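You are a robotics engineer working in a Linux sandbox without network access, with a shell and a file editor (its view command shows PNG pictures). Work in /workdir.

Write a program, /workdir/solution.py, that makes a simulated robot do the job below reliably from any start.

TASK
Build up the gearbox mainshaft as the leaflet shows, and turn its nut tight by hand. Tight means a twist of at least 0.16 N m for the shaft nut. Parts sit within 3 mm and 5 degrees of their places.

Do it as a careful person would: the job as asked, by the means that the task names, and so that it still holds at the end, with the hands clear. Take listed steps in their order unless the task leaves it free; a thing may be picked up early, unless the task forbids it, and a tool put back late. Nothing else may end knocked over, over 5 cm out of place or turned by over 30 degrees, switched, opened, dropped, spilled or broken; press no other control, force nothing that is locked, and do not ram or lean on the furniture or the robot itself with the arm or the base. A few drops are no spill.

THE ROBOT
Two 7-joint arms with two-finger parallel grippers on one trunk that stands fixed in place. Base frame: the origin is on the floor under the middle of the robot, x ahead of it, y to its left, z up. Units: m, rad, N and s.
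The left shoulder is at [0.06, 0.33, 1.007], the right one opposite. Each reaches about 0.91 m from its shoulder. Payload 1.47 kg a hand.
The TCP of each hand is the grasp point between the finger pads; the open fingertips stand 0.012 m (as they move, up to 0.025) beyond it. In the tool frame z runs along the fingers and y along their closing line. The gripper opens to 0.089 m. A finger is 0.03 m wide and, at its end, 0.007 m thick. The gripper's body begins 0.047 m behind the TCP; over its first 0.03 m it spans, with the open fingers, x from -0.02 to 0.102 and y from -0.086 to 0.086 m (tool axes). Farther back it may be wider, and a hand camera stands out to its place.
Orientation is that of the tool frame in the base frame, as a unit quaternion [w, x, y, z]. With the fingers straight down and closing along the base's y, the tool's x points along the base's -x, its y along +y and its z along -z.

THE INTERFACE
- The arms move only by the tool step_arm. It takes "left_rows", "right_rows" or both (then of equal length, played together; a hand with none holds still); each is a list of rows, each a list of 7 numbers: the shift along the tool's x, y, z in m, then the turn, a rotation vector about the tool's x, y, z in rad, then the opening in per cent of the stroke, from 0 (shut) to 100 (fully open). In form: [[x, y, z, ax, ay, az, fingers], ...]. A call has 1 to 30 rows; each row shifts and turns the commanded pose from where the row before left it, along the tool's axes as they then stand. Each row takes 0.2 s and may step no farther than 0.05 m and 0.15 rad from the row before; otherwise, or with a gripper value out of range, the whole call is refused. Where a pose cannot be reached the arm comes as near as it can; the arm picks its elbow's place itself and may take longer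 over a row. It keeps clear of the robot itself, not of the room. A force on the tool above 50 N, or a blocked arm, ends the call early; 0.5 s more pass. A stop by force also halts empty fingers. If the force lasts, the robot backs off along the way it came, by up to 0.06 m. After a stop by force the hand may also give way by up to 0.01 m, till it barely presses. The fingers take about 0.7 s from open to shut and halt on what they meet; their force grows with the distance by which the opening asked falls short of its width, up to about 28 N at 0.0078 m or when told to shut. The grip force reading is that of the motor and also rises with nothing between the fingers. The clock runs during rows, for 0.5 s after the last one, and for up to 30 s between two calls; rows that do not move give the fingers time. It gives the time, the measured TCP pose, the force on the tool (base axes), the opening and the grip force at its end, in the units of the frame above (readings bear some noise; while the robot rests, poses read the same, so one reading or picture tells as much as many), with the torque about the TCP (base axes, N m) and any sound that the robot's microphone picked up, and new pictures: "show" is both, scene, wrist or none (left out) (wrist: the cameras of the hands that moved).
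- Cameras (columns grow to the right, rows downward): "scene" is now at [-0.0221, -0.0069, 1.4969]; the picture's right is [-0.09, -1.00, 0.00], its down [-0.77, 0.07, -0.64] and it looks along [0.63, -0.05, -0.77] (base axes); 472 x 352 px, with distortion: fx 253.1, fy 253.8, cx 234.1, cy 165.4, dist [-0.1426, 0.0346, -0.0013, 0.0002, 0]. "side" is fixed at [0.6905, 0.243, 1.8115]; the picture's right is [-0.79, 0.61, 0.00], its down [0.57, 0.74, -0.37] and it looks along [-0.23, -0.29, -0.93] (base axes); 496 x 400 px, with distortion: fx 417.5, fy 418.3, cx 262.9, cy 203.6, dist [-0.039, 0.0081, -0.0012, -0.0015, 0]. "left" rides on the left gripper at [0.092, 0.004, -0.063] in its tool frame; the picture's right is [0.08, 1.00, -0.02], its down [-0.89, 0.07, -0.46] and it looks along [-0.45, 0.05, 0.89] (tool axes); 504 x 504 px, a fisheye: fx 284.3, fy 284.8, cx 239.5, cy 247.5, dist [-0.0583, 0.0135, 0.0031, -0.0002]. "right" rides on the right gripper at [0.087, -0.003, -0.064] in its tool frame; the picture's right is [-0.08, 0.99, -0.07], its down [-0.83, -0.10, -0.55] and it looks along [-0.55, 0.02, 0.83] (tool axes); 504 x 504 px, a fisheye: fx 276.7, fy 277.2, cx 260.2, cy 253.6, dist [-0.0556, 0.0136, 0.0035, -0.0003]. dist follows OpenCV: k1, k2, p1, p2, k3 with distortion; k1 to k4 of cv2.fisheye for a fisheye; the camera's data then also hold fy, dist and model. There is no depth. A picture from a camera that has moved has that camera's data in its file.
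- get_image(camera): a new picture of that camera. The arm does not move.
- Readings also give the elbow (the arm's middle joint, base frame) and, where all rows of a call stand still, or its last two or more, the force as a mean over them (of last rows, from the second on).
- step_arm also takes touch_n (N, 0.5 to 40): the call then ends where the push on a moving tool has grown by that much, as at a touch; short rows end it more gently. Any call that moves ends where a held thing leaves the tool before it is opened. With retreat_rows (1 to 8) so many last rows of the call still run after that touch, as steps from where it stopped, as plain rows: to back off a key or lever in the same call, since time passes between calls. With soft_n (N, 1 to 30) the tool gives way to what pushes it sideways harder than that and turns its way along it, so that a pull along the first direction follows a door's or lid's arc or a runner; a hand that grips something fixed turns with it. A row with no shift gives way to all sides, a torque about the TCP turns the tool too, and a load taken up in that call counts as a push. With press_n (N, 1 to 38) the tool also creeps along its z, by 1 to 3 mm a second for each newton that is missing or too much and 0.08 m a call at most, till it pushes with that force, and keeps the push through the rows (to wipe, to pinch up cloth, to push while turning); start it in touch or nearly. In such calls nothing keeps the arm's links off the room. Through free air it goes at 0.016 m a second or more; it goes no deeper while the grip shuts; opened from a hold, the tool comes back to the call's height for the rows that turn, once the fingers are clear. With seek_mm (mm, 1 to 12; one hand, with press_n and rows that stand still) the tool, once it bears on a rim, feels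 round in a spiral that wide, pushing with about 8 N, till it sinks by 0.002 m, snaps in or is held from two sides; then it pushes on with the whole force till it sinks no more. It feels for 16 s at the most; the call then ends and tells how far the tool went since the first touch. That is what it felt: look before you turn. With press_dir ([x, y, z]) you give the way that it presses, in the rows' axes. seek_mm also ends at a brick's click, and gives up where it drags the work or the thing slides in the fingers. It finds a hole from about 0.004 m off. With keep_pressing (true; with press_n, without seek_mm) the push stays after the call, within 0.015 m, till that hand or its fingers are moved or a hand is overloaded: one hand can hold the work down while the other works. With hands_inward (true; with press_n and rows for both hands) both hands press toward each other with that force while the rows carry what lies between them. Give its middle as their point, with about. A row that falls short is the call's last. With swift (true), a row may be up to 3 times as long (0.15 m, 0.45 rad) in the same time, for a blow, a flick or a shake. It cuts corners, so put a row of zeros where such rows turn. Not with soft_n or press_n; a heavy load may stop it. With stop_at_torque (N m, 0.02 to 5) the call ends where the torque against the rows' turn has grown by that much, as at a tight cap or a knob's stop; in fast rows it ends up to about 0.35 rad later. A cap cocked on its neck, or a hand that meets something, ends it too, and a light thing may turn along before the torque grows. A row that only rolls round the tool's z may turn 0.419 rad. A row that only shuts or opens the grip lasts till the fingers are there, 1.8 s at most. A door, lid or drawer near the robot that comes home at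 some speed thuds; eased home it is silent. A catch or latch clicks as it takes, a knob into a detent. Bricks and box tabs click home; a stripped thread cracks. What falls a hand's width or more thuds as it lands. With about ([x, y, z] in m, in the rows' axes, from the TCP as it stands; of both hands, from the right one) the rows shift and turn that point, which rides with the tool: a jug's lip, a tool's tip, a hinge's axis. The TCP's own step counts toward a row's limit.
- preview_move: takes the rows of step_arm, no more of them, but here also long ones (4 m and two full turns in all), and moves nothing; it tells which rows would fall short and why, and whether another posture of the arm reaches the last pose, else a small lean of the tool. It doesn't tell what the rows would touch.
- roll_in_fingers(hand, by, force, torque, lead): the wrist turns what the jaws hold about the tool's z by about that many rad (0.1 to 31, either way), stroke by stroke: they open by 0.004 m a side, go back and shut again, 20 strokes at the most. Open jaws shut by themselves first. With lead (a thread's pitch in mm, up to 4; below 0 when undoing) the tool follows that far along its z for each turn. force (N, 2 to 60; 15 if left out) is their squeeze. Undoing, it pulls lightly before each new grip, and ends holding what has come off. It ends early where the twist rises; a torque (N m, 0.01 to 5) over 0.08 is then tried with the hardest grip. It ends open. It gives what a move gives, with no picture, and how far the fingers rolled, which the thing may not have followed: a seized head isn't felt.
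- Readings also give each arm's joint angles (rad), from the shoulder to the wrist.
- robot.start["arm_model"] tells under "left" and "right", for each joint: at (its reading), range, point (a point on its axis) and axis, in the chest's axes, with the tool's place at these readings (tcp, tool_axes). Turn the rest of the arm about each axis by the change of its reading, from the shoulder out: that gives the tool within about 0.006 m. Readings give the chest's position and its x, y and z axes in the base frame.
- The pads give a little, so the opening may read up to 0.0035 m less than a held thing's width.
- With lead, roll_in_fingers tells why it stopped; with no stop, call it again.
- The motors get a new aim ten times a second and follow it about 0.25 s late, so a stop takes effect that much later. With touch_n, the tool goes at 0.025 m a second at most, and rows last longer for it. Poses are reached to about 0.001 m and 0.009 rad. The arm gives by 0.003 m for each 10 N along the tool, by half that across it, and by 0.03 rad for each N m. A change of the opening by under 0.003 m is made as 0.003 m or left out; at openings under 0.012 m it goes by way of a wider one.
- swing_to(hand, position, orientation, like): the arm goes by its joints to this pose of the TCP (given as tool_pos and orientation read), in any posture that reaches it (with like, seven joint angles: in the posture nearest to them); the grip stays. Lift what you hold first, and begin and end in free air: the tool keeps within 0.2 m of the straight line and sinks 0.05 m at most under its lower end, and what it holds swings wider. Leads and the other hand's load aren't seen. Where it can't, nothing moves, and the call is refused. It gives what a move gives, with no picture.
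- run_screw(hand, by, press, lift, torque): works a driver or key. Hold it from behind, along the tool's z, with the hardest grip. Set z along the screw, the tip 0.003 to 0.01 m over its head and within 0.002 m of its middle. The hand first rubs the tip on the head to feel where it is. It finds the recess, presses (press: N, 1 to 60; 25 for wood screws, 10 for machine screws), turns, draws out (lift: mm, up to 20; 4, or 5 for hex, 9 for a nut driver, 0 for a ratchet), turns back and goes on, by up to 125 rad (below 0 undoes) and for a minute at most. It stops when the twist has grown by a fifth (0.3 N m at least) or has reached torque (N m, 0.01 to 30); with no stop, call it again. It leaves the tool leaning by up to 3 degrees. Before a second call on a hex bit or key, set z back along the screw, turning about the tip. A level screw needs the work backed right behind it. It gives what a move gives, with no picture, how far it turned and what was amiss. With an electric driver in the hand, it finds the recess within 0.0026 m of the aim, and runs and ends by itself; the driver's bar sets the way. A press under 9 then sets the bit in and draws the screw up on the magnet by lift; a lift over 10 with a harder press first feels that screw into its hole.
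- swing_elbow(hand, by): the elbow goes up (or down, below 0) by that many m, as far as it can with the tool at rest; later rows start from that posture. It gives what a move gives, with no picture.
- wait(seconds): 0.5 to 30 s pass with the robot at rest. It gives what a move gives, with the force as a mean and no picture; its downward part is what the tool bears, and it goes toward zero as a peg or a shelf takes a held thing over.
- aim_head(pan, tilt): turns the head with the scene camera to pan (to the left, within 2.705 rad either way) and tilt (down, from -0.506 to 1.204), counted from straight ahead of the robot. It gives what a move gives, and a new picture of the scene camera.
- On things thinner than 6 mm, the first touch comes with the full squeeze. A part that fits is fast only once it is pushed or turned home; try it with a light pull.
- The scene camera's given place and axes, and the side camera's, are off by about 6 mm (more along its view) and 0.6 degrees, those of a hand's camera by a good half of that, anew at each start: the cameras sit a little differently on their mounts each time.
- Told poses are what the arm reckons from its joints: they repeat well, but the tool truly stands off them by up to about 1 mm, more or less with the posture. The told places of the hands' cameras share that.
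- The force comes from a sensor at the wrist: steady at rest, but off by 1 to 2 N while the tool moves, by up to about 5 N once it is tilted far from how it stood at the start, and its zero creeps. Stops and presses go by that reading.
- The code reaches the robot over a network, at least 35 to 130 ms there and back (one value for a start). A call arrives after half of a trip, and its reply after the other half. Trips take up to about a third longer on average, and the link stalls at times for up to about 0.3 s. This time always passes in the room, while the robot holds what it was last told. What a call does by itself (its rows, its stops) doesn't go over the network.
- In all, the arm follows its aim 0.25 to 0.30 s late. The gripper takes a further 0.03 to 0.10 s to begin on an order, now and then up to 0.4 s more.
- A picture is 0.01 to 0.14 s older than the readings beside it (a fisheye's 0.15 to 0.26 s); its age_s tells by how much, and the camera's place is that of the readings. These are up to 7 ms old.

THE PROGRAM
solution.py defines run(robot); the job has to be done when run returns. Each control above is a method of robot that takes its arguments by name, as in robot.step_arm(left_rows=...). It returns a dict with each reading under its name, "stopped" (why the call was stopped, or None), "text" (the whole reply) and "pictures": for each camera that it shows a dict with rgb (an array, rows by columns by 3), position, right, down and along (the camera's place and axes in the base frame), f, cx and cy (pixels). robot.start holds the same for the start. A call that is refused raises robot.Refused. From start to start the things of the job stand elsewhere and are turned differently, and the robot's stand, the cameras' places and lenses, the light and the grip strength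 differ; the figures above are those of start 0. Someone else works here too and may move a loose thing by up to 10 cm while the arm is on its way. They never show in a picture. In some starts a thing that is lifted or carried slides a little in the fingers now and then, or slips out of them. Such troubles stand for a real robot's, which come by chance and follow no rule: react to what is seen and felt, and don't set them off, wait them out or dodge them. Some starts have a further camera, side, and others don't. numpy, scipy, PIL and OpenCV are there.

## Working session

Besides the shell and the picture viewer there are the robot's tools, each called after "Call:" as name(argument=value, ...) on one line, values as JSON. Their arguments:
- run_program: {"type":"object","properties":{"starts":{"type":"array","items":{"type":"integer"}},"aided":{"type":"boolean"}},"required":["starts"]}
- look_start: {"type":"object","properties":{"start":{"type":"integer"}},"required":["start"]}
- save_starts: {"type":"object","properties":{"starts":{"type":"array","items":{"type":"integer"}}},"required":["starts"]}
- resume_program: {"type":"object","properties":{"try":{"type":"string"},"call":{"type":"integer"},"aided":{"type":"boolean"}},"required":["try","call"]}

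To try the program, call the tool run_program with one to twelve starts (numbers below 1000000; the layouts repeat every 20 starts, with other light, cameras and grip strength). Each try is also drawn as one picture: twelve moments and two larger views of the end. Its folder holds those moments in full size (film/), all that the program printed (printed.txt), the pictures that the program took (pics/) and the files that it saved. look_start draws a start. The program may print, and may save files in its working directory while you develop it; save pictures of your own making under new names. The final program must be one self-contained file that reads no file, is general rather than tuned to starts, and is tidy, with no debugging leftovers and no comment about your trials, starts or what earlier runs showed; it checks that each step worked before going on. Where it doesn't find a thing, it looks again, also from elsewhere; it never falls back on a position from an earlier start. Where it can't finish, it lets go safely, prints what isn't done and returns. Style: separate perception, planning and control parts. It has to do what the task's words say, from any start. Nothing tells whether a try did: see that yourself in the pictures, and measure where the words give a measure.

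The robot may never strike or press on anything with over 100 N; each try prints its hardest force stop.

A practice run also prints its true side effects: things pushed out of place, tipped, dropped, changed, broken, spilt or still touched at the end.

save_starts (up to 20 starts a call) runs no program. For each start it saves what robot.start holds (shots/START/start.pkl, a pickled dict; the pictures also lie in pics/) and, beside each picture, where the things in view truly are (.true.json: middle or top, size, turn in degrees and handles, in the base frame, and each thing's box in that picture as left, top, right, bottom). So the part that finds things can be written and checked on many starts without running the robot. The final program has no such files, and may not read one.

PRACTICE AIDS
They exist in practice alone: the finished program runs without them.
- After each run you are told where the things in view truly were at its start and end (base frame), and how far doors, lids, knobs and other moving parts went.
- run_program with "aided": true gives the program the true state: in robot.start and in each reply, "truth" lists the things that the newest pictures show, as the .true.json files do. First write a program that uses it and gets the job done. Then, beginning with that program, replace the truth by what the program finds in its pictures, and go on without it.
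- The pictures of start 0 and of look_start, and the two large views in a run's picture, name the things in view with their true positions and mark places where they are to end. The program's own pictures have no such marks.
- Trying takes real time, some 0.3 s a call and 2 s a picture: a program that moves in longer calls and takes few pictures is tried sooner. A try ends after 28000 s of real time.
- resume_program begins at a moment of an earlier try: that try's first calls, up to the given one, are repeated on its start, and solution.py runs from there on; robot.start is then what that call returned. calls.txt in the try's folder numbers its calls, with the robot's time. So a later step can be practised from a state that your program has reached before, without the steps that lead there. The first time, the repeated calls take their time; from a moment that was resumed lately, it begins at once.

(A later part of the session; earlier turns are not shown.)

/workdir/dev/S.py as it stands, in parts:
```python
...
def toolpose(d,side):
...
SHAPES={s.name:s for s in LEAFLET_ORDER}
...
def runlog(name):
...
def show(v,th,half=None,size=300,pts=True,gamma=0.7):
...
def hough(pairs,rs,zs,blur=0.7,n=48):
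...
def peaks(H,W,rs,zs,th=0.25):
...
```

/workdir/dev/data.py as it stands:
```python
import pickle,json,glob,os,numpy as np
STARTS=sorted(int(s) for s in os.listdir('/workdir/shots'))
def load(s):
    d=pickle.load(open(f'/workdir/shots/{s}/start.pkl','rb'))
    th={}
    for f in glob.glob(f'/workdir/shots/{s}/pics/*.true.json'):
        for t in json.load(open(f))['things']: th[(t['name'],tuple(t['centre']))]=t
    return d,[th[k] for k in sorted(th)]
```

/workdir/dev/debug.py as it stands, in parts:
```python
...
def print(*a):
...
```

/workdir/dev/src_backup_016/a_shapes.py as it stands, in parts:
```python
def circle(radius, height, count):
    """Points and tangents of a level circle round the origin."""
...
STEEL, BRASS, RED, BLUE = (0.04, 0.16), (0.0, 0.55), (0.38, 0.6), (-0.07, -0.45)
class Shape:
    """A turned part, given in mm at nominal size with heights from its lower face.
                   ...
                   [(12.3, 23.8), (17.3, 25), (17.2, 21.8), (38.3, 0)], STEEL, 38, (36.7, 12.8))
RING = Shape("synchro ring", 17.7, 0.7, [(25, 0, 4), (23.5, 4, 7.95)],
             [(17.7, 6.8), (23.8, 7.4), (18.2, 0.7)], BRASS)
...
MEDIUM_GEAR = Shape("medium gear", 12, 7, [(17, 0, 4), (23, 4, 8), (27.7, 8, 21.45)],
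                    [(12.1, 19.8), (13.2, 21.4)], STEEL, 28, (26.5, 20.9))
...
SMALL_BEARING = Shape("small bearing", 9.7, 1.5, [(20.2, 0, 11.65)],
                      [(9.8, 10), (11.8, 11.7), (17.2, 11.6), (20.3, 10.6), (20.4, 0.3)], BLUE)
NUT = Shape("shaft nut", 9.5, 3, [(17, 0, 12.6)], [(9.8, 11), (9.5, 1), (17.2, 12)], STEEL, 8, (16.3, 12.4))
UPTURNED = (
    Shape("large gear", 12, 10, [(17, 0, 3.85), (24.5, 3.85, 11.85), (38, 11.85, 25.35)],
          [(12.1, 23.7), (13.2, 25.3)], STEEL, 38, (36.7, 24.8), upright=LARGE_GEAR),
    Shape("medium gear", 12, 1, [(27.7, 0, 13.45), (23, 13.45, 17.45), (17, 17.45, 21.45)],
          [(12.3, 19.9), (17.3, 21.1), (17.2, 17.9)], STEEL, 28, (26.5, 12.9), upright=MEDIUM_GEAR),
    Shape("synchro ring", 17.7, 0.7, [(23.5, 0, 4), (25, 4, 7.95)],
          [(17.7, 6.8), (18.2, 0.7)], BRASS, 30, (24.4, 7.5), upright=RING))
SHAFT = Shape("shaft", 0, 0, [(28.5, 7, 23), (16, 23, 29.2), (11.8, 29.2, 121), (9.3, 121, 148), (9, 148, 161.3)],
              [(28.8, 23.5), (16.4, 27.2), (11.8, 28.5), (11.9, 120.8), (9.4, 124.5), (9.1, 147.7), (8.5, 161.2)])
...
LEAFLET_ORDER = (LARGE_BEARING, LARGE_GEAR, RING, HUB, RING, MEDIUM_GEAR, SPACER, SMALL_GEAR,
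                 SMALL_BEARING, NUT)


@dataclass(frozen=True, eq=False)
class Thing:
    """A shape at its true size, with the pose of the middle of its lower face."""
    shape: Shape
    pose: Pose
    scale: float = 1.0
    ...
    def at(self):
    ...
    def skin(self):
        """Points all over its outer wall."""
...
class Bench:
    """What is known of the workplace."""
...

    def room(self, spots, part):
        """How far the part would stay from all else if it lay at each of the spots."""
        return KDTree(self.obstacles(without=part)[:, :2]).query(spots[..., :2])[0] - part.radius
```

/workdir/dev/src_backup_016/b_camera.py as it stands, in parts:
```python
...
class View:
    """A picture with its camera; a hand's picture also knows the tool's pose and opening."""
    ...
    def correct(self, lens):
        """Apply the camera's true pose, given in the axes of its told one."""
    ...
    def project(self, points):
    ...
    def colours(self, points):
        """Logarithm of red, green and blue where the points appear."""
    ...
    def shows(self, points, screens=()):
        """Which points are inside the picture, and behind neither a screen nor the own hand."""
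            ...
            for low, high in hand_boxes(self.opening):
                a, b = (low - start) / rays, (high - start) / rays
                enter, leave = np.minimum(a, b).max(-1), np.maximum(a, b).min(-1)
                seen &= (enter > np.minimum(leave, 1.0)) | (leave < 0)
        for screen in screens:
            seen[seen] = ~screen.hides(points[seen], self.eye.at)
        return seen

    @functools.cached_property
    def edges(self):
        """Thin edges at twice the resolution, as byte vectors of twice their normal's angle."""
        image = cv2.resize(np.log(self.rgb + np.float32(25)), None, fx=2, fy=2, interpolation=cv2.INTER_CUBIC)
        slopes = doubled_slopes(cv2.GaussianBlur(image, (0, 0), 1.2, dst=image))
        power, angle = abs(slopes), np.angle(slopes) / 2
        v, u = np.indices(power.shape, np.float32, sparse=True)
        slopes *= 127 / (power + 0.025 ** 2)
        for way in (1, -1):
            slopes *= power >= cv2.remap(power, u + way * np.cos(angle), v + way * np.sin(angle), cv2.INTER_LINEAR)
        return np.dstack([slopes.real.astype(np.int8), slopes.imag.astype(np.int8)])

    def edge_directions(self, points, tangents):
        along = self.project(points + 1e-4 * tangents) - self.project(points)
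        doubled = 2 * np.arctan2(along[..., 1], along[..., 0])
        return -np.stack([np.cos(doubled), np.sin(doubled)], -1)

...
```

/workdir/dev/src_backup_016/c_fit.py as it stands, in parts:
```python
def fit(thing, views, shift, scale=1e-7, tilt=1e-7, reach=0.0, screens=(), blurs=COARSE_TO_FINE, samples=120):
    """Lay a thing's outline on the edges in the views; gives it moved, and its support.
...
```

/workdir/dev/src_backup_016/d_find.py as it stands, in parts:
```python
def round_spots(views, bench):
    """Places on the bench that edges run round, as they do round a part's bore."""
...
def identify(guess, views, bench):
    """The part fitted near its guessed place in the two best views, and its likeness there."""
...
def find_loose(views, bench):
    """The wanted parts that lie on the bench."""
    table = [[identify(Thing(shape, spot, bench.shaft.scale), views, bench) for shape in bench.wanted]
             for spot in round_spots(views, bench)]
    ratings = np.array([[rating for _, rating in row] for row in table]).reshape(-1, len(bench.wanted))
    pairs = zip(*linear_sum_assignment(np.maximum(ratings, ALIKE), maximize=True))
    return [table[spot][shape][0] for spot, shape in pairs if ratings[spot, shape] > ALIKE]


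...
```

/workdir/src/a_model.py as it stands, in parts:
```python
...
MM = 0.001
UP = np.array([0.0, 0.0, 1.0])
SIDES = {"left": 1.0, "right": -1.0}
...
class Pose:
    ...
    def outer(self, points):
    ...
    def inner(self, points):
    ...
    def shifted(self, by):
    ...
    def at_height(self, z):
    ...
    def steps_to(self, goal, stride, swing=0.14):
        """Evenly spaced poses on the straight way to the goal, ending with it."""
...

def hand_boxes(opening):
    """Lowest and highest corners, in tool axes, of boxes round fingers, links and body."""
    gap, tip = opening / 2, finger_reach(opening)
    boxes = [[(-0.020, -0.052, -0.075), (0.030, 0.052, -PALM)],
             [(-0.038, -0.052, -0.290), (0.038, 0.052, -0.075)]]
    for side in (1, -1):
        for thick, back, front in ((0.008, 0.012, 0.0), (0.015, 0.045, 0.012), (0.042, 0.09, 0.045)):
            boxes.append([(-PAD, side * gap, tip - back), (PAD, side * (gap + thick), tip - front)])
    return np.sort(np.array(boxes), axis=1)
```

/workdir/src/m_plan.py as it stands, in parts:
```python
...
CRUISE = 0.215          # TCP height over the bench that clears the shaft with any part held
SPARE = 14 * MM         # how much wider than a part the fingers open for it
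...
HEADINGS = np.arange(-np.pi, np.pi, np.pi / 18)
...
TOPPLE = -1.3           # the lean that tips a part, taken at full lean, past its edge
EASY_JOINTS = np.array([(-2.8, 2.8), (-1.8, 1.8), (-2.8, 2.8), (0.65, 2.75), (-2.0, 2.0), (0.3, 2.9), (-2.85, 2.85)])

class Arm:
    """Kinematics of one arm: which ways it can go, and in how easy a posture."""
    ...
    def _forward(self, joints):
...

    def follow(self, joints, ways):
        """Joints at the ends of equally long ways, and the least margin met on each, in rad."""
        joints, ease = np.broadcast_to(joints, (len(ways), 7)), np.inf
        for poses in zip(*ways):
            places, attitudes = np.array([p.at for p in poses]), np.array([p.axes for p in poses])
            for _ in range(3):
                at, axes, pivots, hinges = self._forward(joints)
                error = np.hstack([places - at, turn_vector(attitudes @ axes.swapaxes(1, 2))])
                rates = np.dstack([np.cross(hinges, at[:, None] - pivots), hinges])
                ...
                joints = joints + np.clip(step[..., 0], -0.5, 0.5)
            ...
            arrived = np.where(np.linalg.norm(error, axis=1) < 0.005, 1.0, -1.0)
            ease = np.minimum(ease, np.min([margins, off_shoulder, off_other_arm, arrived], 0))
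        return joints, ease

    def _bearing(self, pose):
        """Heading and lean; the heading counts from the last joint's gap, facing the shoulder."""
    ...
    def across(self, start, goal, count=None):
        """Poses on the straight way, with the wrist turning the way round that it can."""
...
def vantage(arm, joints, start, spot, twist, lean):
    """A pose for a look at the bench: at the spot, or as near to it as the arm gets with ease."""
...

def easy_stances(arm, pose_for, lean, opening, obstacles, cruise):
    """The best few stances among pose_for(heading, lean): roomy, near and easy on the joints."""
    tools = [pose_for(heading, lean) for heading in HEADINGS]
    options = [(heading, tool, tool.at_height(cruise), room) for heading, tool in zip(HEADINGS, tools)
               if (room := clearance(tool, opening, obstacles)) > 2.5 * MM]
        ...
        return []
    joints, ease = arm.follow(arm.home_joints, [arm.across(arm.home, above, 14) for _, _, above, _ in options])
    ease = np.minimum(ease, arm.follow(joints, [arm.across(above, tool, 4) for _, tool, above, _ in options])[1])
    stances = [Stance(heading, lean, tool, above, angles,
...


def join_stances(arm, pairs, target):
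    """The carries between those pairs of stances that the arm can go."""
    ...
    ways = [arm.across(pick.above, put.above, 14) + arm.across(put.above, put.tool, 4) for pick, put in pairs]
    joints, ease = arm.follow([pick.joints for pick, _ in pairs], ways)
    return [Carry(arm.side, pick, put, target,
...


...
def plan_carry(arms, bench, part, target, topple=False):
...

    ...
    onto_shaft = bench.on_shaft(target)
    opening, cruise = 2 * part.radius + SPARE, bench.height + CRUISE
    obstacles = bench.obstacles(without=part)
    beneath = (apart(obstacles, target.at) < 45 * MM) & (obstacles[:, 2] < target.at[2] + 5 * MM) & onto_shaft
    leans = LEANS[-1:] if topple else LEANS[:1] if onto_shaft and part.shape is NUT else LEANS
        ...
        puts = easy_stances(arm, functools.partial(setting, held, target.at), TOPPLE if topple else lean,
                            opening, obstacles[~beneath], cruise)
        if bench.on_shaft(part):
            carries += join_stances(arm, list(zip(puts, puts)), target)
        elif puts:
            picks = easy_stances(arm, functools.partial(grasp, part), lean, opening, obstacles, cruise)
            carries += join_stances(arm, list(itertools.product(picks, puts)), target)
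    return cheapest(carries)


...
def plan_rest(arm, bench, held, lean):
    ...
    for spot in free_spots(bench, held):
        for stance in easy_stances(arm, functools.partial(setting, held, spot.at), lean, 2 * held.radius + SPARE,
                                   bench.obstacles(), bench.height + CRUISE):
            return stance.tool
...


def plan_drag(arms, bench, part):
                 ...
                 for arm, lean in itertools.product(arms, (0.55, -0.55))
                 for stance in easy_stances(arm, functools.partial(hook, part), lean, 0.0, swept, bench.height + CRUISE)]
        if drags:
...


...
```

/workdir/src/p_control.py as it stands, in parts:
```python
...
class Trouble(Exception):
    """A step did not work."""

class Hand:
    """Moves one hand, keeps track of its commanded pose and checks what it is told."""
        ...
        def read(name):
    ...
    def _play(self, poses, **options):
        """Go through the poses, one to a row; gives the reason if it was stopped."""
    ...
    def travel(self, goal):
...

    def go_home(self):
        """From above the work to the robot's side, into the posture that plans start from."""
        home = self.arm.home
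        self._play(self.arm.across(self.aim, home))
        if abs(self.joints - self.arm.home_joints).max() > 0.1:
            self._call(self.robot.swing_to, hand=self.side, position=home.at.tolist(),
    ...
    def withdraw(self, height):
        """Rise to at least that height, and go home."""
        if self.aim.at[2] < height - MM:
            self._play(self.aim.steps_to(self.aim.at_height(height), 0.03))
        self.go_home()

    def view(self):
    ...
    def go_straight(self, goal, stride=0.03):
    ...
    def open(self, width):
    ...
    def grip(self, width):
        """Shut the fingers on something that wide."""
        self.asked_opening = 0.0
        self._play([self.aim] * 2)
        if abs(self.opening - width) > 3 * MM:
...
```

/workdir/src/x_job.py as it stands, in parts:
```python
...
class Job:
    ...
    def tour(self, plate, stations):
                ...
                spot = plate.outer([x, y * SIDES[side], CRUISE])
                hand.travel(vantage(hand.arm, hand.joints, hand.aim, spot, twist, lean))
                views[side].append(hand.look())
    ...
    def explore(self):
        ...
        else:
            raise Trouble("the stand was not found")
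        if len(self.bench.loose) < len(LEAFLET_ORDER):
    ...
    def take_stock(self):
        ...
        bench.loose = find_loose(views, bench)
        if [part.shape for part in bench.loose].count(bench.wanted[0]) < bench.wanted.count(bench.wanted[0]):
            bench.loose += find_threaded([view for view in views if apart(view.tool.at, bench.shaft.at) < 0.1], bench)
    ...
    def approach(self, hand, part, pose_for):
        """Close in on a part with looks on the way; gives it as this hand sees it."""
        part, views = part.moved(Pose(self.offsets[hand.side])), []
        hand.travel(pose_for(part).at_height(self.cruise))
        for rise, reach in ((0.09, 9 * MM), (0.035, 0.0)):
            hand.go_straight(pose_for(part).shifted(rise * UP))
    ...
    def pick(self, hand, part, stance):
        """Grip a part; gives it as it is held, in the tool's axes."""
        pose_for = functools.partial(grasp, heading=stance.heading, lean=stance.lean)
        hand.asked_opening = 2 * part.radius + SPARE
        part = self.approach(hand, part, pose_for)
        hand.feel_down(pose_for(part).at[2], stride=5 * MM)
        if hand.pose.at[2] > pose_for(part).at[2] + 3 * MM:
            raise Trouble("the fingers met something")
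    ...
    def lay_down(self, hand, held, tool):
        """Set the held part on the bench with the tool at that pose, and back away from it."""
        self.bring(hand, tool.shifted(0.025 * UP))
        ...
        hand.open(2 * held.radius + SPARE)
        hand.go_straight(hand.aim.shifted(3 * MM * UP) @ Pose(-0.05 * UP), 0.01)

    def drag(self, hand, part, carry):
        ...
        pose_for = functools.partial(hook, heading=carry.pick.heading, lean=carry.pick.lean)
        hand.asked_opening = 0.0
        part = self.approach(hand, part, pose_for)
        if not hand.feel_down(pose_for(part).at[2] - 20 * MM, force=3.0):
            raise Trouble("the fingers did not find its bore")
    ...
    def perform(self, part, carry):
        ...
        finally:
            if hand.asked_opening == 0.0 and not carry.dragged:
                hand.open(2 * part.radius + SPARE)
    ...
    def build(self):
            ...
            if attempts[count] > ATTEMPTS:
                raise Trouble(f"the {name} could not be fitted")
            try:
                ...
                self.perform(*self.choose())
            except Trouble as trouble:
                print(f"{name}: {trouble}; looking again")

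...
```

```bash
cd /workdir && python - <<'E'
def sub(p,*pairs):
    s=open(p).read()
    for a,b in pairs:
        assert s.count(a)==1,(p,a,s.count(a))
        s=s.replace(a,b)
    open(p,'w').write(s)
open('dev/ed.py','w').write('''def sub(p,*pairs):
    p='/workdir/'+p;s=open(p).read()
    for a,b in pairs:
        assert s.count(a)==1,(p,a,s.count(a))
        s=s.replace(a,b)
    open(p,'w').write(s)
''')
sub('src/a_shapes.py',('''    def room(self, spots''','''    @functools.cached_property
    def _tall(self):
        return KDTree(np.vstack([self.shaft.skin(), self.leaflet]))

    def headroom(self, points):
        """How far points in the air are from the bench, the shaft and the leaflet."""
        return np.minimum(self._tall.query(points, distance_upper_bound=0.15)[0], points[..., 2] - self.height)

    def room(self, spots'''))
sub('src/m_plan.py',('''    def follow(self, joints, ways):''','''    def follow(self, joints, ways, bench=None):'''),
('''            ease = np.minimum(ease, np.min([margins, off_shoulder, off_other_arm, arrived], 0))
''','''            ease = np.minimum(ease, np.min([margins, off_shoulder, off_other_arm, arrived], 0))
            if bench:
                ease = np.minimum(ease, 4 * (bench.headroom(pivots[:, 5:6] + FOREARM @ hinges[:, 4:6]).min(1) - 0.07))
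'''),
('''EASY_JOINTS =''','''FOREARM = np.array([(0, 0.06), (0, -0.06), (-0.08, 0.04), (-0.08, -0.04), (-0.16, 0), (-0.24, 0)])  # along axes 5, 6
EASY_JOINTS ='''),
('''for _, _, above, _ in options])
''','''for _, _, above, _ in options], bench)
'''),
('''    ease = np.minimum(ease, arm.follow(joints, [arm.across(above, tool, 4) for _, tool, above, _ in options])[1])''',
'''    descents = [arm.across(above, tool, 4) for _, tool, above, _ in options]
    ease = np.minimum(ease, arm.follow(joints, descents, bench)[1])'''),
('def join_stances(arm, pairs','def join_stances(arm, bench, pairs'),
('for pick, _ in pairs], ways)','for pick, _ in pairs], ways, bench)'),
('join_stances(arm, list(zip','join_stances(arm, bench, list(zip'),
('join_stances(arm, list(itertools','join_stances(arm, bench, list(itertools'))
sub('src/p_control.py',('''class Hand:''','''class Stuck(Exception):
    """The job cannot go on."""


class Hand:'''),
('''        """Rise to at least that height, and go home."""
        if self.aim.at[2] < height - MM:
            self._play(self.aim.steps_to(self.aim.at_height(height), 0.03))
        self.go_home()
''','''        """Rise to that height, straight up or else backward along the fingers, and go home."""
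        for way in (UP, self.aim.axes[:, 2]):
            if self.pose.at[2] < height - 5 * MM:
                self._play(self.aim.steps_to(self.aim.shifted(way * (height - self.aim.at[2]) / way[2]), 0.03))
        if self.pose.at[2] < height - 20 * MM:
            raise Stuck(f"the {self.side} hand cannot get clear")
        self.go_home()
'''),
('''        self._play(self.arm.across(self.aim, home))
''','''        self.head_for(home)
'''),
('''    def go_home(self):''','''    def head_for(self, goal):
        """Go as near to the goal as the arm gets."""
        self._play(self.arm.across(self.aim, goal))

    def go_home(self):'''),
('''        """Shut the fingers on something that wide."""
        self.asked_opening = 0.0
''','''        """Shut the fingers with their full force on something that wide."""
        self.asked_opening = width - 12 * MM
'''))
sub('src/x_job.py',('hand.travel(vantage(','hand.head_for(vantage('),
('raise Trouble("the stand was not found")','raise Stuck("the stand was not found")'),
('raise Trouble(f"the {name} could','raise Stuck(f"the {name} could'),
('''    except Trouble as trouble:
        wanted''','''    except Stuck as trouble:
        wanted'''),
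('''        hand.travel(pose_for(part).at_height(self.cruise))
''','''        hand.asked_opening = 2 * part.radius + SPARE
        hand.travel(pose_for(part).at_height(self.cruise))
'''),
('''lean=stance.lean)
        hand.asked_opening = 2 * part.radius + SPARE
''','''lean=stance.lean)
'''),
('''        hand.asked_opening = 0.0
        part = self.approach(hand, part, pose_for)
''','''        part = self.approach(hand, part, pose_for)
        hand.open(0.0)
'''),
('if hand.asked_opening == 0.0 and not carry.dragged:','if 0.0 < hand.asked_opening < 2 * part.radius:'))
E
cd dev; python t33.py
```

```text
Traceback (most recent call last):
  File "/workdir/dev/t33.py", line 7, in <module>
    x=f(plan_step(arms,b,p));b.loose.remove(p)
        ~~~~~~~~~^^^^^^^^^^
  File "/workdir/src/m_plan.py", line 252, in plan_step
    return part.tilt < 0.1 and (direct(bench, part) or relay()) or plan_drag(arms, bench, part)
                                ~~~~~~^^^^^^^^^^^^^
  File "/workdir/src/m_plan.py", line 238, in direct
    return plan_carry(arms, bench, part, bench.seated(part.shape))
  File "/workdir/src/m_plan.py", line 190, in plan_carry
    puts = easy_stances(arm, functools.partial(setting, held, target.at), TOPPLE if topple else lean,
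  File "/workdir/src/m_plan.py", line 150, in easy_stances
    joints, ease = arm.follow(arm.home_joints, [arm.across(arm.home, above, 14) for _, _, above, _ in options], bench)
                                                                                                                ^^^^^
NameError: name 'bench' is not defined. Did you mean: 'Bench'?
```

```bash
cd /workdir/dev && cat >> S.py <<'E'

def staged(name):
    import re
    L=runlog(name);d=pickle.load(open(f'/workdir/runs/{name}/bench.pkl','rb'))
    calls=[int(x) for x in re.findall(r'SURVEY (\d+)',open(f'/workdir/runs/{name}/out.txt').read())]
    V=[]
    for i,(n,kw,r) in enumerate(L):
        for s in SIDES:
            if i and s in (r.get('pictures') or {}):
                v=View(r['pictures'][s],toolpose(r,s),r[s+'_grip_width']).correct(Pose(*d['lens'][s]));v.side=s;v.truth=r.get('truth');v.call=i;V.append(v)
    plate=Pose(*d['plate']);b=Bench(plate,d['leaflet'],Thing(SHAFT,Pose(plate.at),d['scale']),[Thing(SHAPES[n],Pose(a),d['scale']) for n,a in d['loose']])
    return L,V,calls,b
E
cat > t35.py <<'E'
from S import *
U={u.name:u for u in UPTURNED};ims=[];P={}
for name in ['018_start4','018_start15','018_start18']:
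    L,V,calls,b=staged(name);vs=[v for v in V if v.call>calls[0]]
    T={(t['name'],tuple(t['centre'])):t for v in vs for t in v.truth or []}
    for t in T.values():
        if t['tilt']>0:
            sh=U.get(t['name'],SHAPES[t['name']]);th=Thing(sh,Pose(np.array([*t['centre'][:2],b.height])),b.shaft.scale)
            r=[identify(replace(th,shape=s),vs,b)[1] for s in (sh,sh.upright)]
            print(name,t['name'],t['tilt'],np.array(r))
            good=sorted([v for v in vs if v.shows(th.skin(),b.built).mean()>.9],key=lambda v:np.linalg.norm(v.eye.at-th.at))[:4]
            for k,v in enumerate(good):
                f=fit(th,[v],(MM,MM,0),reach=4*MM)[0];P.setdefault(sh,[]).append((f,v))
                if k in(0,2): ims.append(cv2.resize(show(v,f,size=240,pts=k==2),(240,240)))
while len(ims)%6: ims.append(ims[0]*0)
cv2.imwrite('o.png',np.vstack([np.hstack(ims[i:i+6]) for i in range(0,len(ims),6)])[...,::-1])
rs=np.arange(8,42,.25)*MM;zs=np.arange(-2,28,.25)*MM
for sh in UPTURNED:
    H,W=hough(P[sh],rs,zs);print(sh.name,peaks(H,W,rs,zs,.3))
    print([ (lambda p:(int(p[5:].argmax()+5),round(float(p[sh.teeth-1:sh.teeth+2].sum()/(p[5:].sum()+10)),2)))(abs(np.fft.rfft(v.colours(f.pose.outer(f.scale*circle(*sh.pitch_circle,192)[0])).mean(1)))**2) for f,v in P[sh]])
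E
python t35.py
```

```text
018_start4 large gear 180 [0.67 0.15]
018_start4 small bearing 180 [0.77 0.77]
018_start4 shaft nut 90 [0.26 0.26]
018_start15 large gear 180 [0.71 0.29]
018_start15 medium gear 180 [0.67 0.47]
018_start15 small bearing 180 [0.69 0.69]
018_start15 synchro ring 180 [0.32 0.66]
018_start15 synchro ring 180 [0.12 0.73]
018_start18 large gear 180 [0.62 0.12]
018_start18 medium gear 180 [0.62 0.39]
018_start18 synchro ring 180 [0.24 0.68]
018_start18 synchro ring 180 [0.12 0.66]
large gear [(12.5, 0.0, 0.34, 0.4), (12.0, 23.75, 0.8, 1.0)]
[(38, 0.88), (38, 0.87), (38, 0.88), (38, 0.86), (38, 0.91), (38, 0.91), (38, 0.91), (38, 0.87), (38, 0.83), (38, 0.89), (38, 0.88), (38, 0.78)]
medium gear [(21.75, 12.5, 0.48, 0.2), (16.0, 16.5, 0.62, 0.5), (23.75, 16.75, 0.47, 1.0), (11.75, 19.75, 0.79, 1.0), (20.0, 25.25, 0.34, 1.0), (14.5, 27.75, 0.32, 1.0)]
[(28, 0.9), (28, 0.87), (28, 0.79), (28, 0.71), (28, 0.86), (28, 0.83), (28, 0.76), (28, 0.72)]
synchro ring [(23.0, -2.0, 0.37, 0.3), (18.25, 0.5, 0.54, 0.6), (25.0, 2.0, 0.37, 0.6)]
[(5, 0.13), (6, 0.01), (27, 0.22), (6, 0.0), (6, 0.12), (12, 0.01), (5, 0.0), (9, 0.0), (5, 0.1), (5, 0.28), (5, 0.12), (5, 0.13), (6, 0.02), (5, 0.04), (5, 0.16), (6, 0.01)]
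```

View /workdir/dev/o.png

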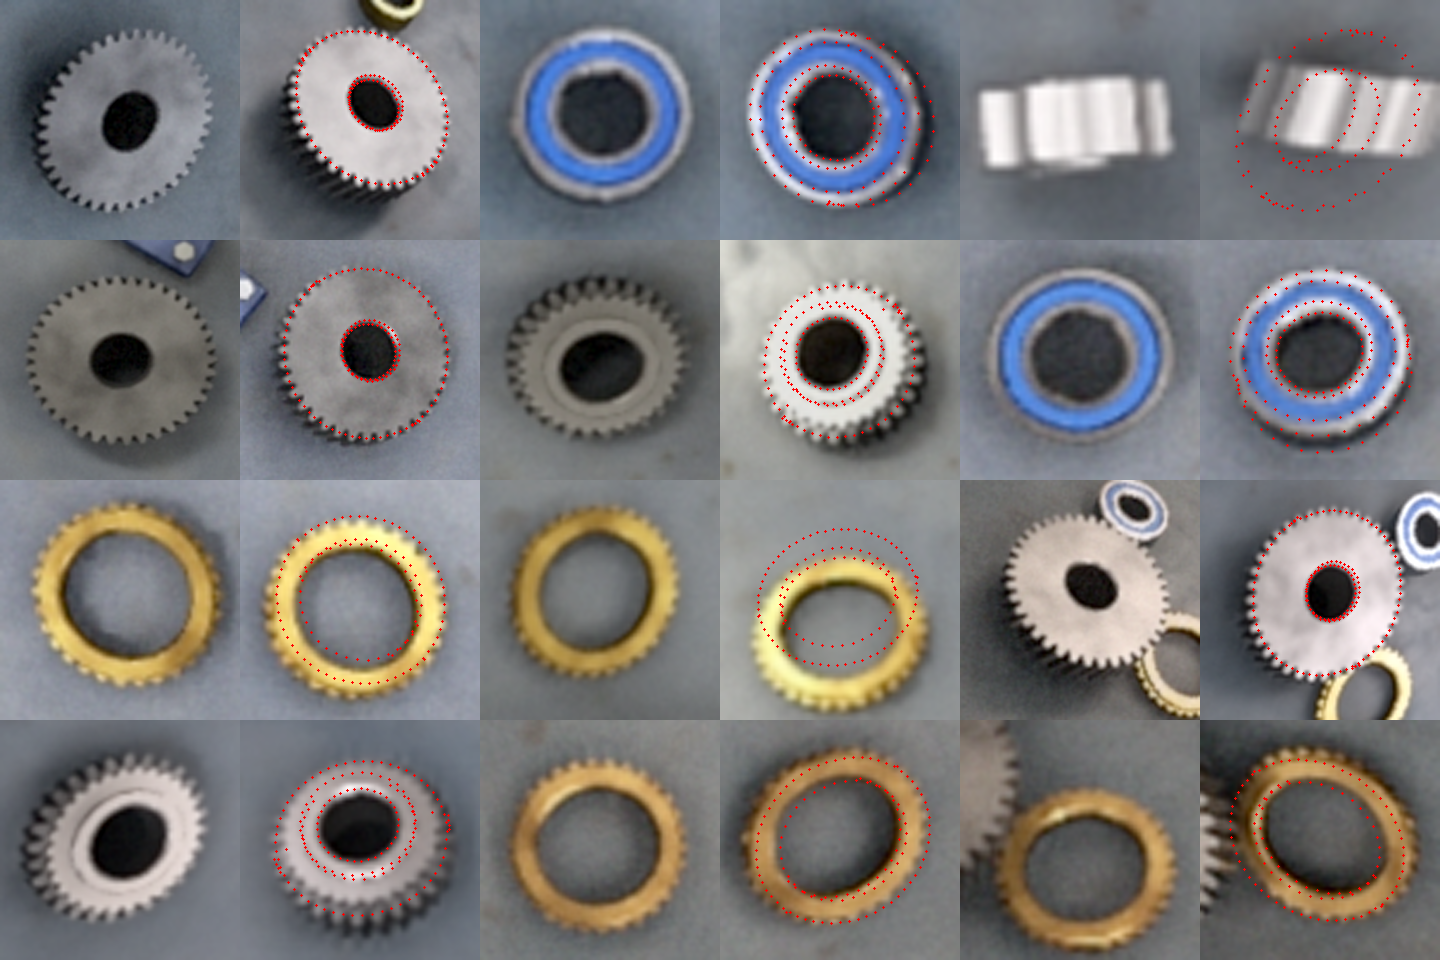

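```bash
cd /workdir/dev && python - <<'E'
from ed import sub
sub('src/m_plan.py',('def easy_stances(arm, pose_for, lean, opening, obstacles, cruise):','def easy_stances(arm, bench, pose_for, lean, opening, obstacles):'),
('tool.at_height(cruise), room) for heading, tool in zip(HEADINGS, tools)','tool.at_height(bench.height + CRUISE), room) for heading, tool in zip(HEADINGS, tools)'),
('''    opening, cruise = 2 * part.radius + SPARE, bench.height + CRUISE
    obstacles = bench.obstacles(without=part)
''','''    opening, obstacles = 2 * part.radius + SPARE, bench.obstacles(without=part)
'''),
('easy_stances(arm, functools.partial(setting, held, target.at)','easy_stances(arm, bench, functools.partial(setting, held, target.at)'),
('obstacles[~beneath], cruise)','obstacles[~beneath])'),
('easy_stances(arm, functools.partial(grasp, part), lean, opening, obstacles, cruise)','easy_stances(arm, bench, functools.partial(grasp, part), lean, opening, obstacles)'),
('''easy_stances(arm, functools.partial(setting, held, spot.at), lean, 2 * held.radius + SPARE,
                                   bench.obstacles(), bench.height + CRUISE):''','''easy_stances(arm, bench, functools.partial(setting, held, spot.at), lean,
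                                   2 * held.radius + SPARE, bench.obstacles()):'''),
('easy_stances(arm, functools.partial(hook, part), lean, 0.0, swept, bench.height + CRUISE)','easy_stances(arm, bench, functools.partial(hook, part), lean, 0.0, swept)'))
E
python t33.py; cat > t36.py <<'E'
from S import *
rows={0:[],180:[]}
for name in ['018_start15','018_start18']:
    L,V,calls,b=staged(name)
    for tilt in rows:
        c=[]
        for v in V:
            for t in v.truth or []:
                if t['name']=='synchro ring' and t['tilt']==tilt:
                    th=Thing(RING,Pose(np.array([*t['centre'][:2],b.height])),b.shaft.scale)
                    d=v.eye.at-th.at
                    if v.shows(th.skin(),b.built).mean()>.9: c.append((np.linalg.norm(d)**2/np.linalg.norm(d[:2]),v.call,th,v))
        c.sort(key=lambda x:x[0])
        rows[tilt]+=[cv2.resize(show(v,th,size=380,pts=False),(380,380)) for _,_,th,v in (c[:2] if tilt else [c[1],c[7]])]
cv2.imwrite('o.png',np.vstack([np.hstack(r) for r in rows.values()])[...,::-1])
E
python t36.py
```

```text
2 15 r r/rT0.7>-0.7 r/rD r l/lR l/lR r l r r
0 21 l r/rT-0.5>-0.9 r/rD r r/rD r/rT-1.6>-1.6 r r r lR
4 25 lR l/rT-0.7>-1.0 r/rT-0.7>-1.4 l r/rD NONE(nodrag)/NONE l l r l
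6 11 l r/rT-0.2>-1.4 r/rT-0.7>-1.6 rD l/lR r/rT-0.3>-1.6 r l l l
15 15 r r/rT0.7>-1.4 r/rT-0.9>-1.0 r r/rD r/rT0.5>-1.6 r r r lR
16 36 r r/rD r/rD r r/rD r/lD r r r r
18 26 r r/rT2.3>-1.0 r/rT-0.7>-1.4 r r/rD l/rD l l r r
101 8 r l/lR rR/rR l l/lR r/rT-0.3>-1.6 r r r l
103 7 lR l/rT-0.5>-1.6 l/rT0.2>-1.6 lR r/rT-0.5>-1.6 r/rT-0.5>-1.6 r l r l
105 39 l r/rD r/rD l r/rD r/rD l l r r
107 24 r lD/lR r/rD r l/lR l/lD r r r l
108 5 r l/rT-0.0>-1.2 r/rT-0.7>-0.9 l r/rT-0.3>-0.9 r/rT-0.7>-1.0 r r r r
109 42 lR r/lD r/rD r r/rD r/rD r r r l
110 35 rR r/rT-3.1>-1.2 r/rD r l/lD r/rD r r l r
111 16 r r/rT-2.6>-0.9 r/rD r l/lR l/lR r r r r
112 34 r r/rT-1.7>-1.2 r/rD r l/lD r/rD r r r r
113 45 lR r/rD r/rD r r/rD r/rD r r r lR
114 25 r r/rT-1.6>-0.7 r/rD r l/lD r/rT-0.0>-0.5 r l r r
117 33 r r/rT-0.5>-1.2 r/rD r rR/rD r/lD r r l r
```

View /workdir/dev/o.png

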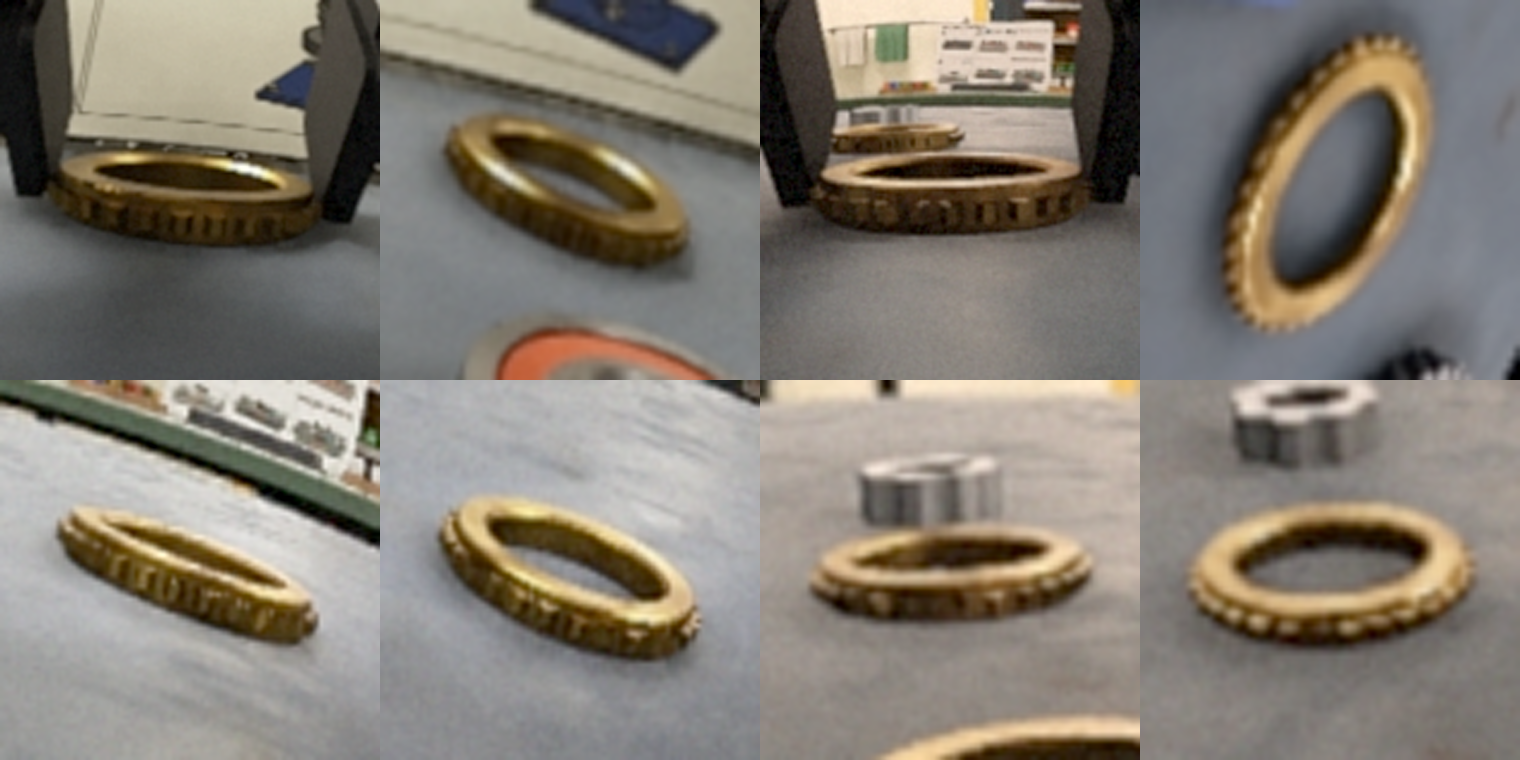

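```bash
cd /workdir/dev && cat > t34.py <<'E'
from S import *
from PIL import Image
L=runlog('018_start0');v=View(L[0][2]['pictures']['scene'])
im=np.array(Image.open('../runs/018_start0/film/11_317s.png').convert('RGB'));k=3*472/im.shape[1];im=cv2.resize(im,None,fx=k,fy=k,interpolation=cv2.INTER_CUBIC)
F=np.array([(0,0),(0,-.055),(-.07,-.045),(-.15,0),(-.24,0)])
for s in SIDES:
    arm=Arm(L[0][2],s);at,ax,P,H=arm._forward(np.array([L[-1][2][s+'_joint angles']]))
    for p in [*(P[0,5]+F@H[0,4:6]),P[0,6],P[0,6]-H[0,6]*.08]:
        c=v.project(p)*3+1;r=253*3*.04/v.eye.inner(p)[2];cv2.circle(im,tuple(c.astype(int)),int(r),(255,0,0),1)
cv2.imwrite('o.png',im[100:800,:1300,::-1])
E
python t34.py
```

```text
(no output)
```

View /workdir/dev/o.png

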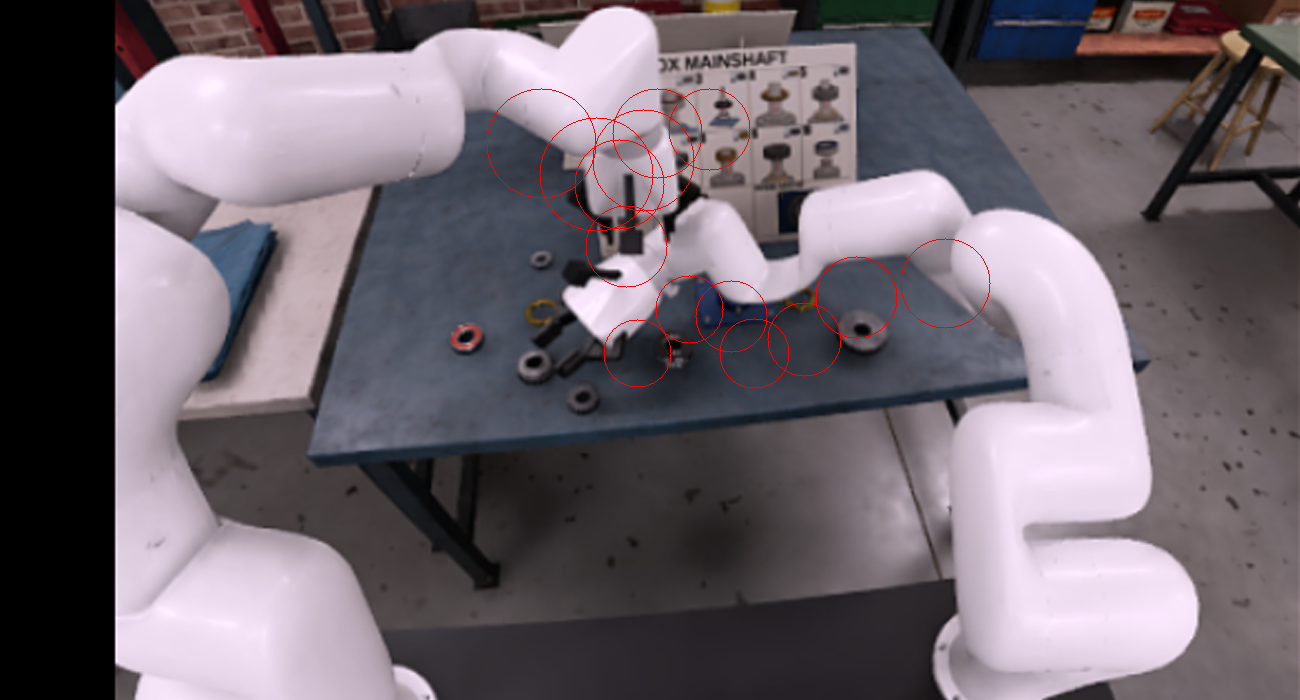

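```bash
cd /workdir/dev && sed -i "s/convert('RGB'));k=/convert('RGB'));w=round(im.shape[0]*472\/352);o=(im.shape[1]-w)\/\/2;im=im[:,o:o+w];k=/" t34.py && python t34.py
```

```text
(no output)
```

View /workdir/dev/o.png

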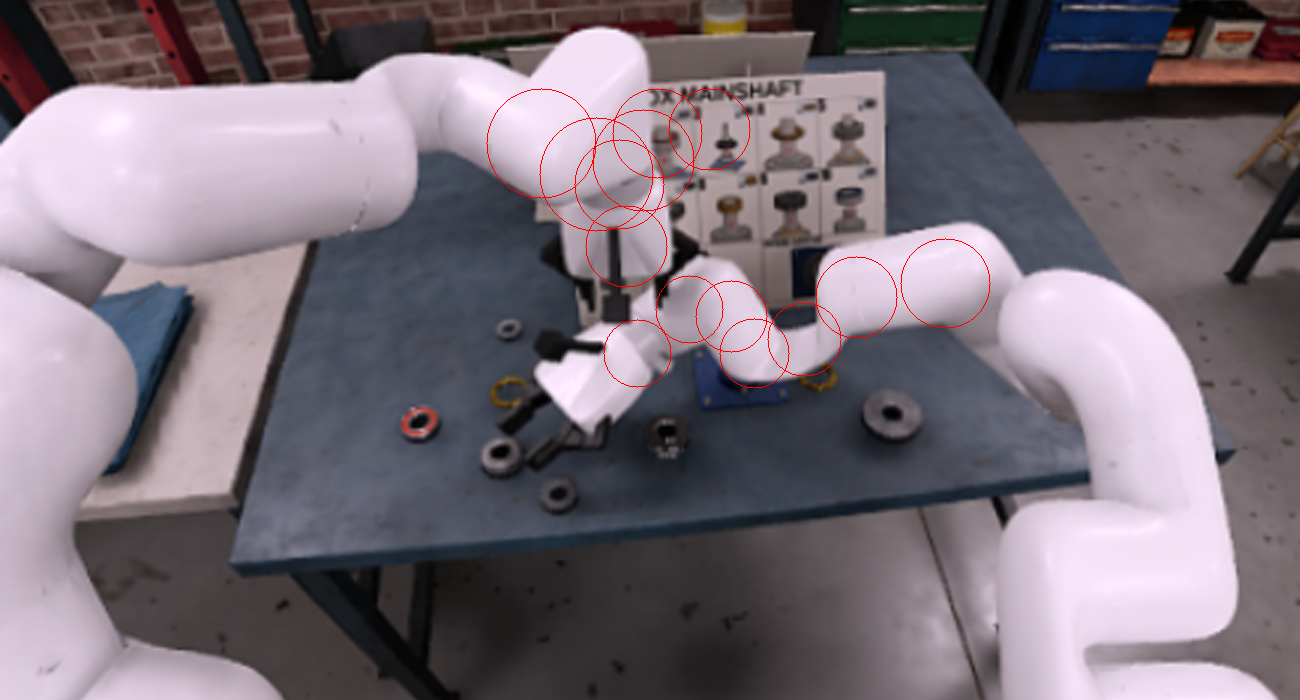

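```bash
cd /workdir/dev && python - <<'E'
from ed import sub
sub('src/m_plan.py',('''FOREARM = np.array([(0, 0.06), (0, -0.06), (-0.08, 0.04), (-0.08, -0.04), (-0.16, 0), (-0.24, 0)])  # along axes 5, 6
''',''),
('''                ease = np.minimum(ease, 4 * (bench.headroom(pivots[:, 5:6] + FOREARM @ hinges[:, 4:6]).min(1) - 0.07))
''','''                forearm = pivots[:, 5:6] + self.sign * FOREARM @ hinges[:, 4:6]
                ease = np.minimum(ease, 4 * (bench.headroom(forearm).min(1) - 0.07))
'''))
sub('src/a_model.py',('''

def hand_boxes''','''FOREARM = np.array([(0, 0), (0, 60), (70, 50), (150, 0), (240, 0)]) * MM    # from the wrist along axes 5 and 6


def hand_boxes'''))
sub('src/a_shapes.py',('[(25, 0, 4), (23.5, 4, 7.95)]','[(25, 2, 6), (23.5, 0, 7.95)]'),
(''', upright=MEDIUM_GEAR),
    Shape("synchro ring", 17.7, 0.7, [(23.5, 0, 4), (25, 4, 7.95)],
          [(17.7, 6.8), (18.2, 0.7)], BRASS, 30, (24.4, 7.5), upright=RING))''',', upright=MEDIUM_GEAR))'),
('[(12.3, 19.9), (17.3, 21.1), (17.2, 17.9)]','[(12, 19.8), (16.3, 17), (23.6, 16.9)]'))
E
sed -i 's/P\[0,5\]+F@/P[0,5]-arm.sign*F@/' t34.py; python t34.py; python t33.py
```

```text
2 5 l l/lT0.9>0.7 l r l l/lT1.9>0.7 r l l r
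0 5 l r/lT-0.7>1.6 r r r r/rT-1.6>-1.6 r r r lR
4 5 l l/rT-0.7>-1.0 l l l l/lR l l l l
6 5 l r/rT-0.2>-1.4 r lR l l/rT-0.3>-1.6 r l l l
15 5 r r/lT1.2>1.2 r r l l/lT0.3>1.4 r r r lR
16 4 r r/lT-2.3>1.0 r r r r/lT-0.0>0.7 l r r r
18 5 l r/rT2.3>-1.0 l l l l/lT1.0>0.9 l l r r
101 5 l l/lT1.9>0.9 rR l l r/rT-0.3>-1.6 l l r l
103 5 l l/rT-0.5>-1.6 l lR r r/rT-0.5>-1.6 r l l l
105 6 l r/lT0.7>0.7 r l r r/rR l l r r
107 6 r l/lR l r l l/lR r r l l
108 4 l l/rT-0.0>-1.2 r l r l/rT-0.7>-1.0 l r r r
109 5 l l/lT2.1>0.7 r r l r/lT-0.7>0.5 r r r l
110 5 l r/lT-1.7>0.3 r r l r/lT-2.1>0.7 r r l r
111 5 r r/rT-2.6>-0.9 r r l l/lT2.1>0.7 l r r r
112 4 r r/lT-1.6>0.3 r r l r/lT-1.7>0.5 r l r r
113 5 l r/lT-2.6>1.4 r r l l/lT0.5>0.9 r r r l
114 4 r r/rT-1.6>-0.7 r r l l/lT0.2>1.2 r l r r
117 5 r r/rT-0.5>-1.2 r r rR l/lT0.3>1.4 r r l r
```

View /workdir/dev/o.png

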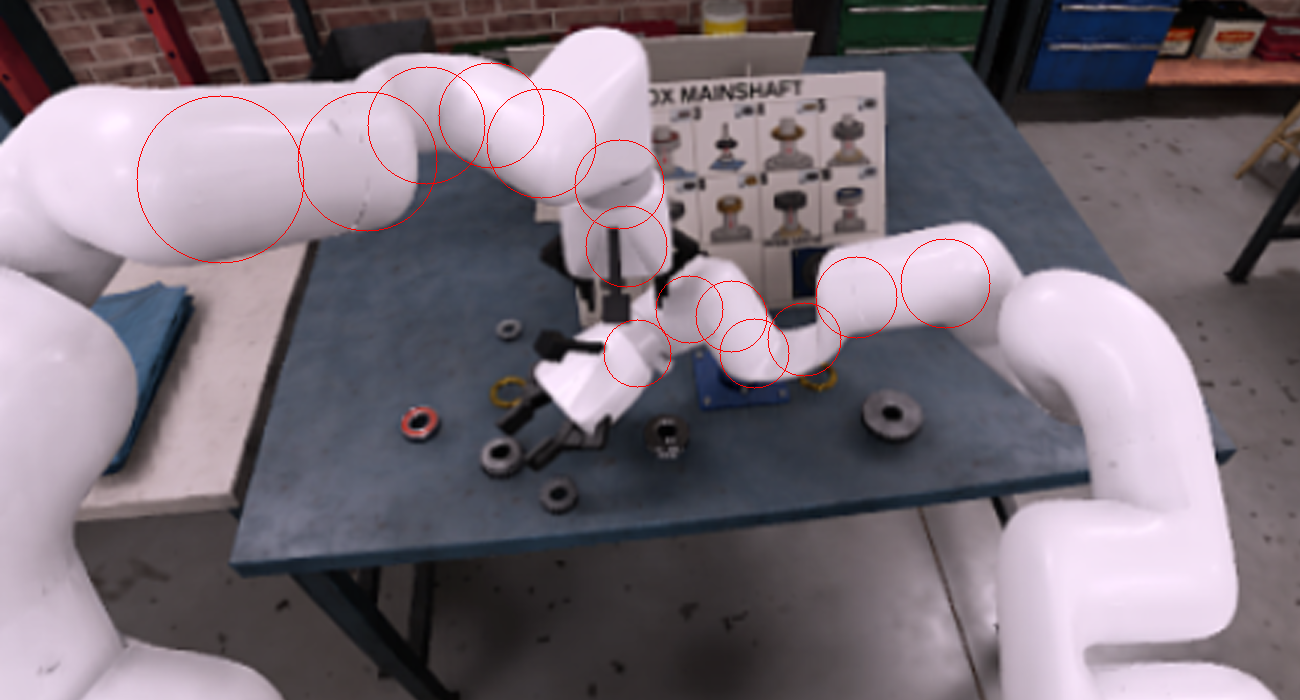

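```bash
cd /workdir/dev && python - <<'E'
from ed import sub
sub('src/d_find.py',('''    table = [[identify(Thing(shape, spot, bench.shaft.scale), views, bench) for shape in bench.wanted]
             for spot in round_spots(views, bench)]
''','''    def best_face(shape, spot):
        return max((identify(Thing(face, spot, bench.shaft.scale), views, bench) for face in faces(shape)),
                   key=lambda rated: rated[1])

    table = [[best_face(shape, spot) for shape in bench.wanted] for spot in round_spots(views, bench)]
'''))
sub('src/a_shapes.py',('''                 SMALL_BEARING, NUT)

''','''                 SMALL_BEARING, NUT)


def faces(shape):
    """The shapes in which a part can lie on the bench."""
    return [shape, *(other for other in UPTURNED if other.upright is shape)]

'''))
sub('src/x_job.py',('[part.shape for part in bench.loose].count','[part.shape.upright for part in bench.loose].count'),
('''        hand.go_straight(hand.aim.shifted(3 * MM * UP) @ Pose(-0.05 * UP), 0.01)
''',''),(', and back away from it."""','."""'))
E
cd ..; ./build.sh dev/debug.py; rm -rf runs/00*/pics runs/01[0-7]*/pics
```

```text
(no output)
```

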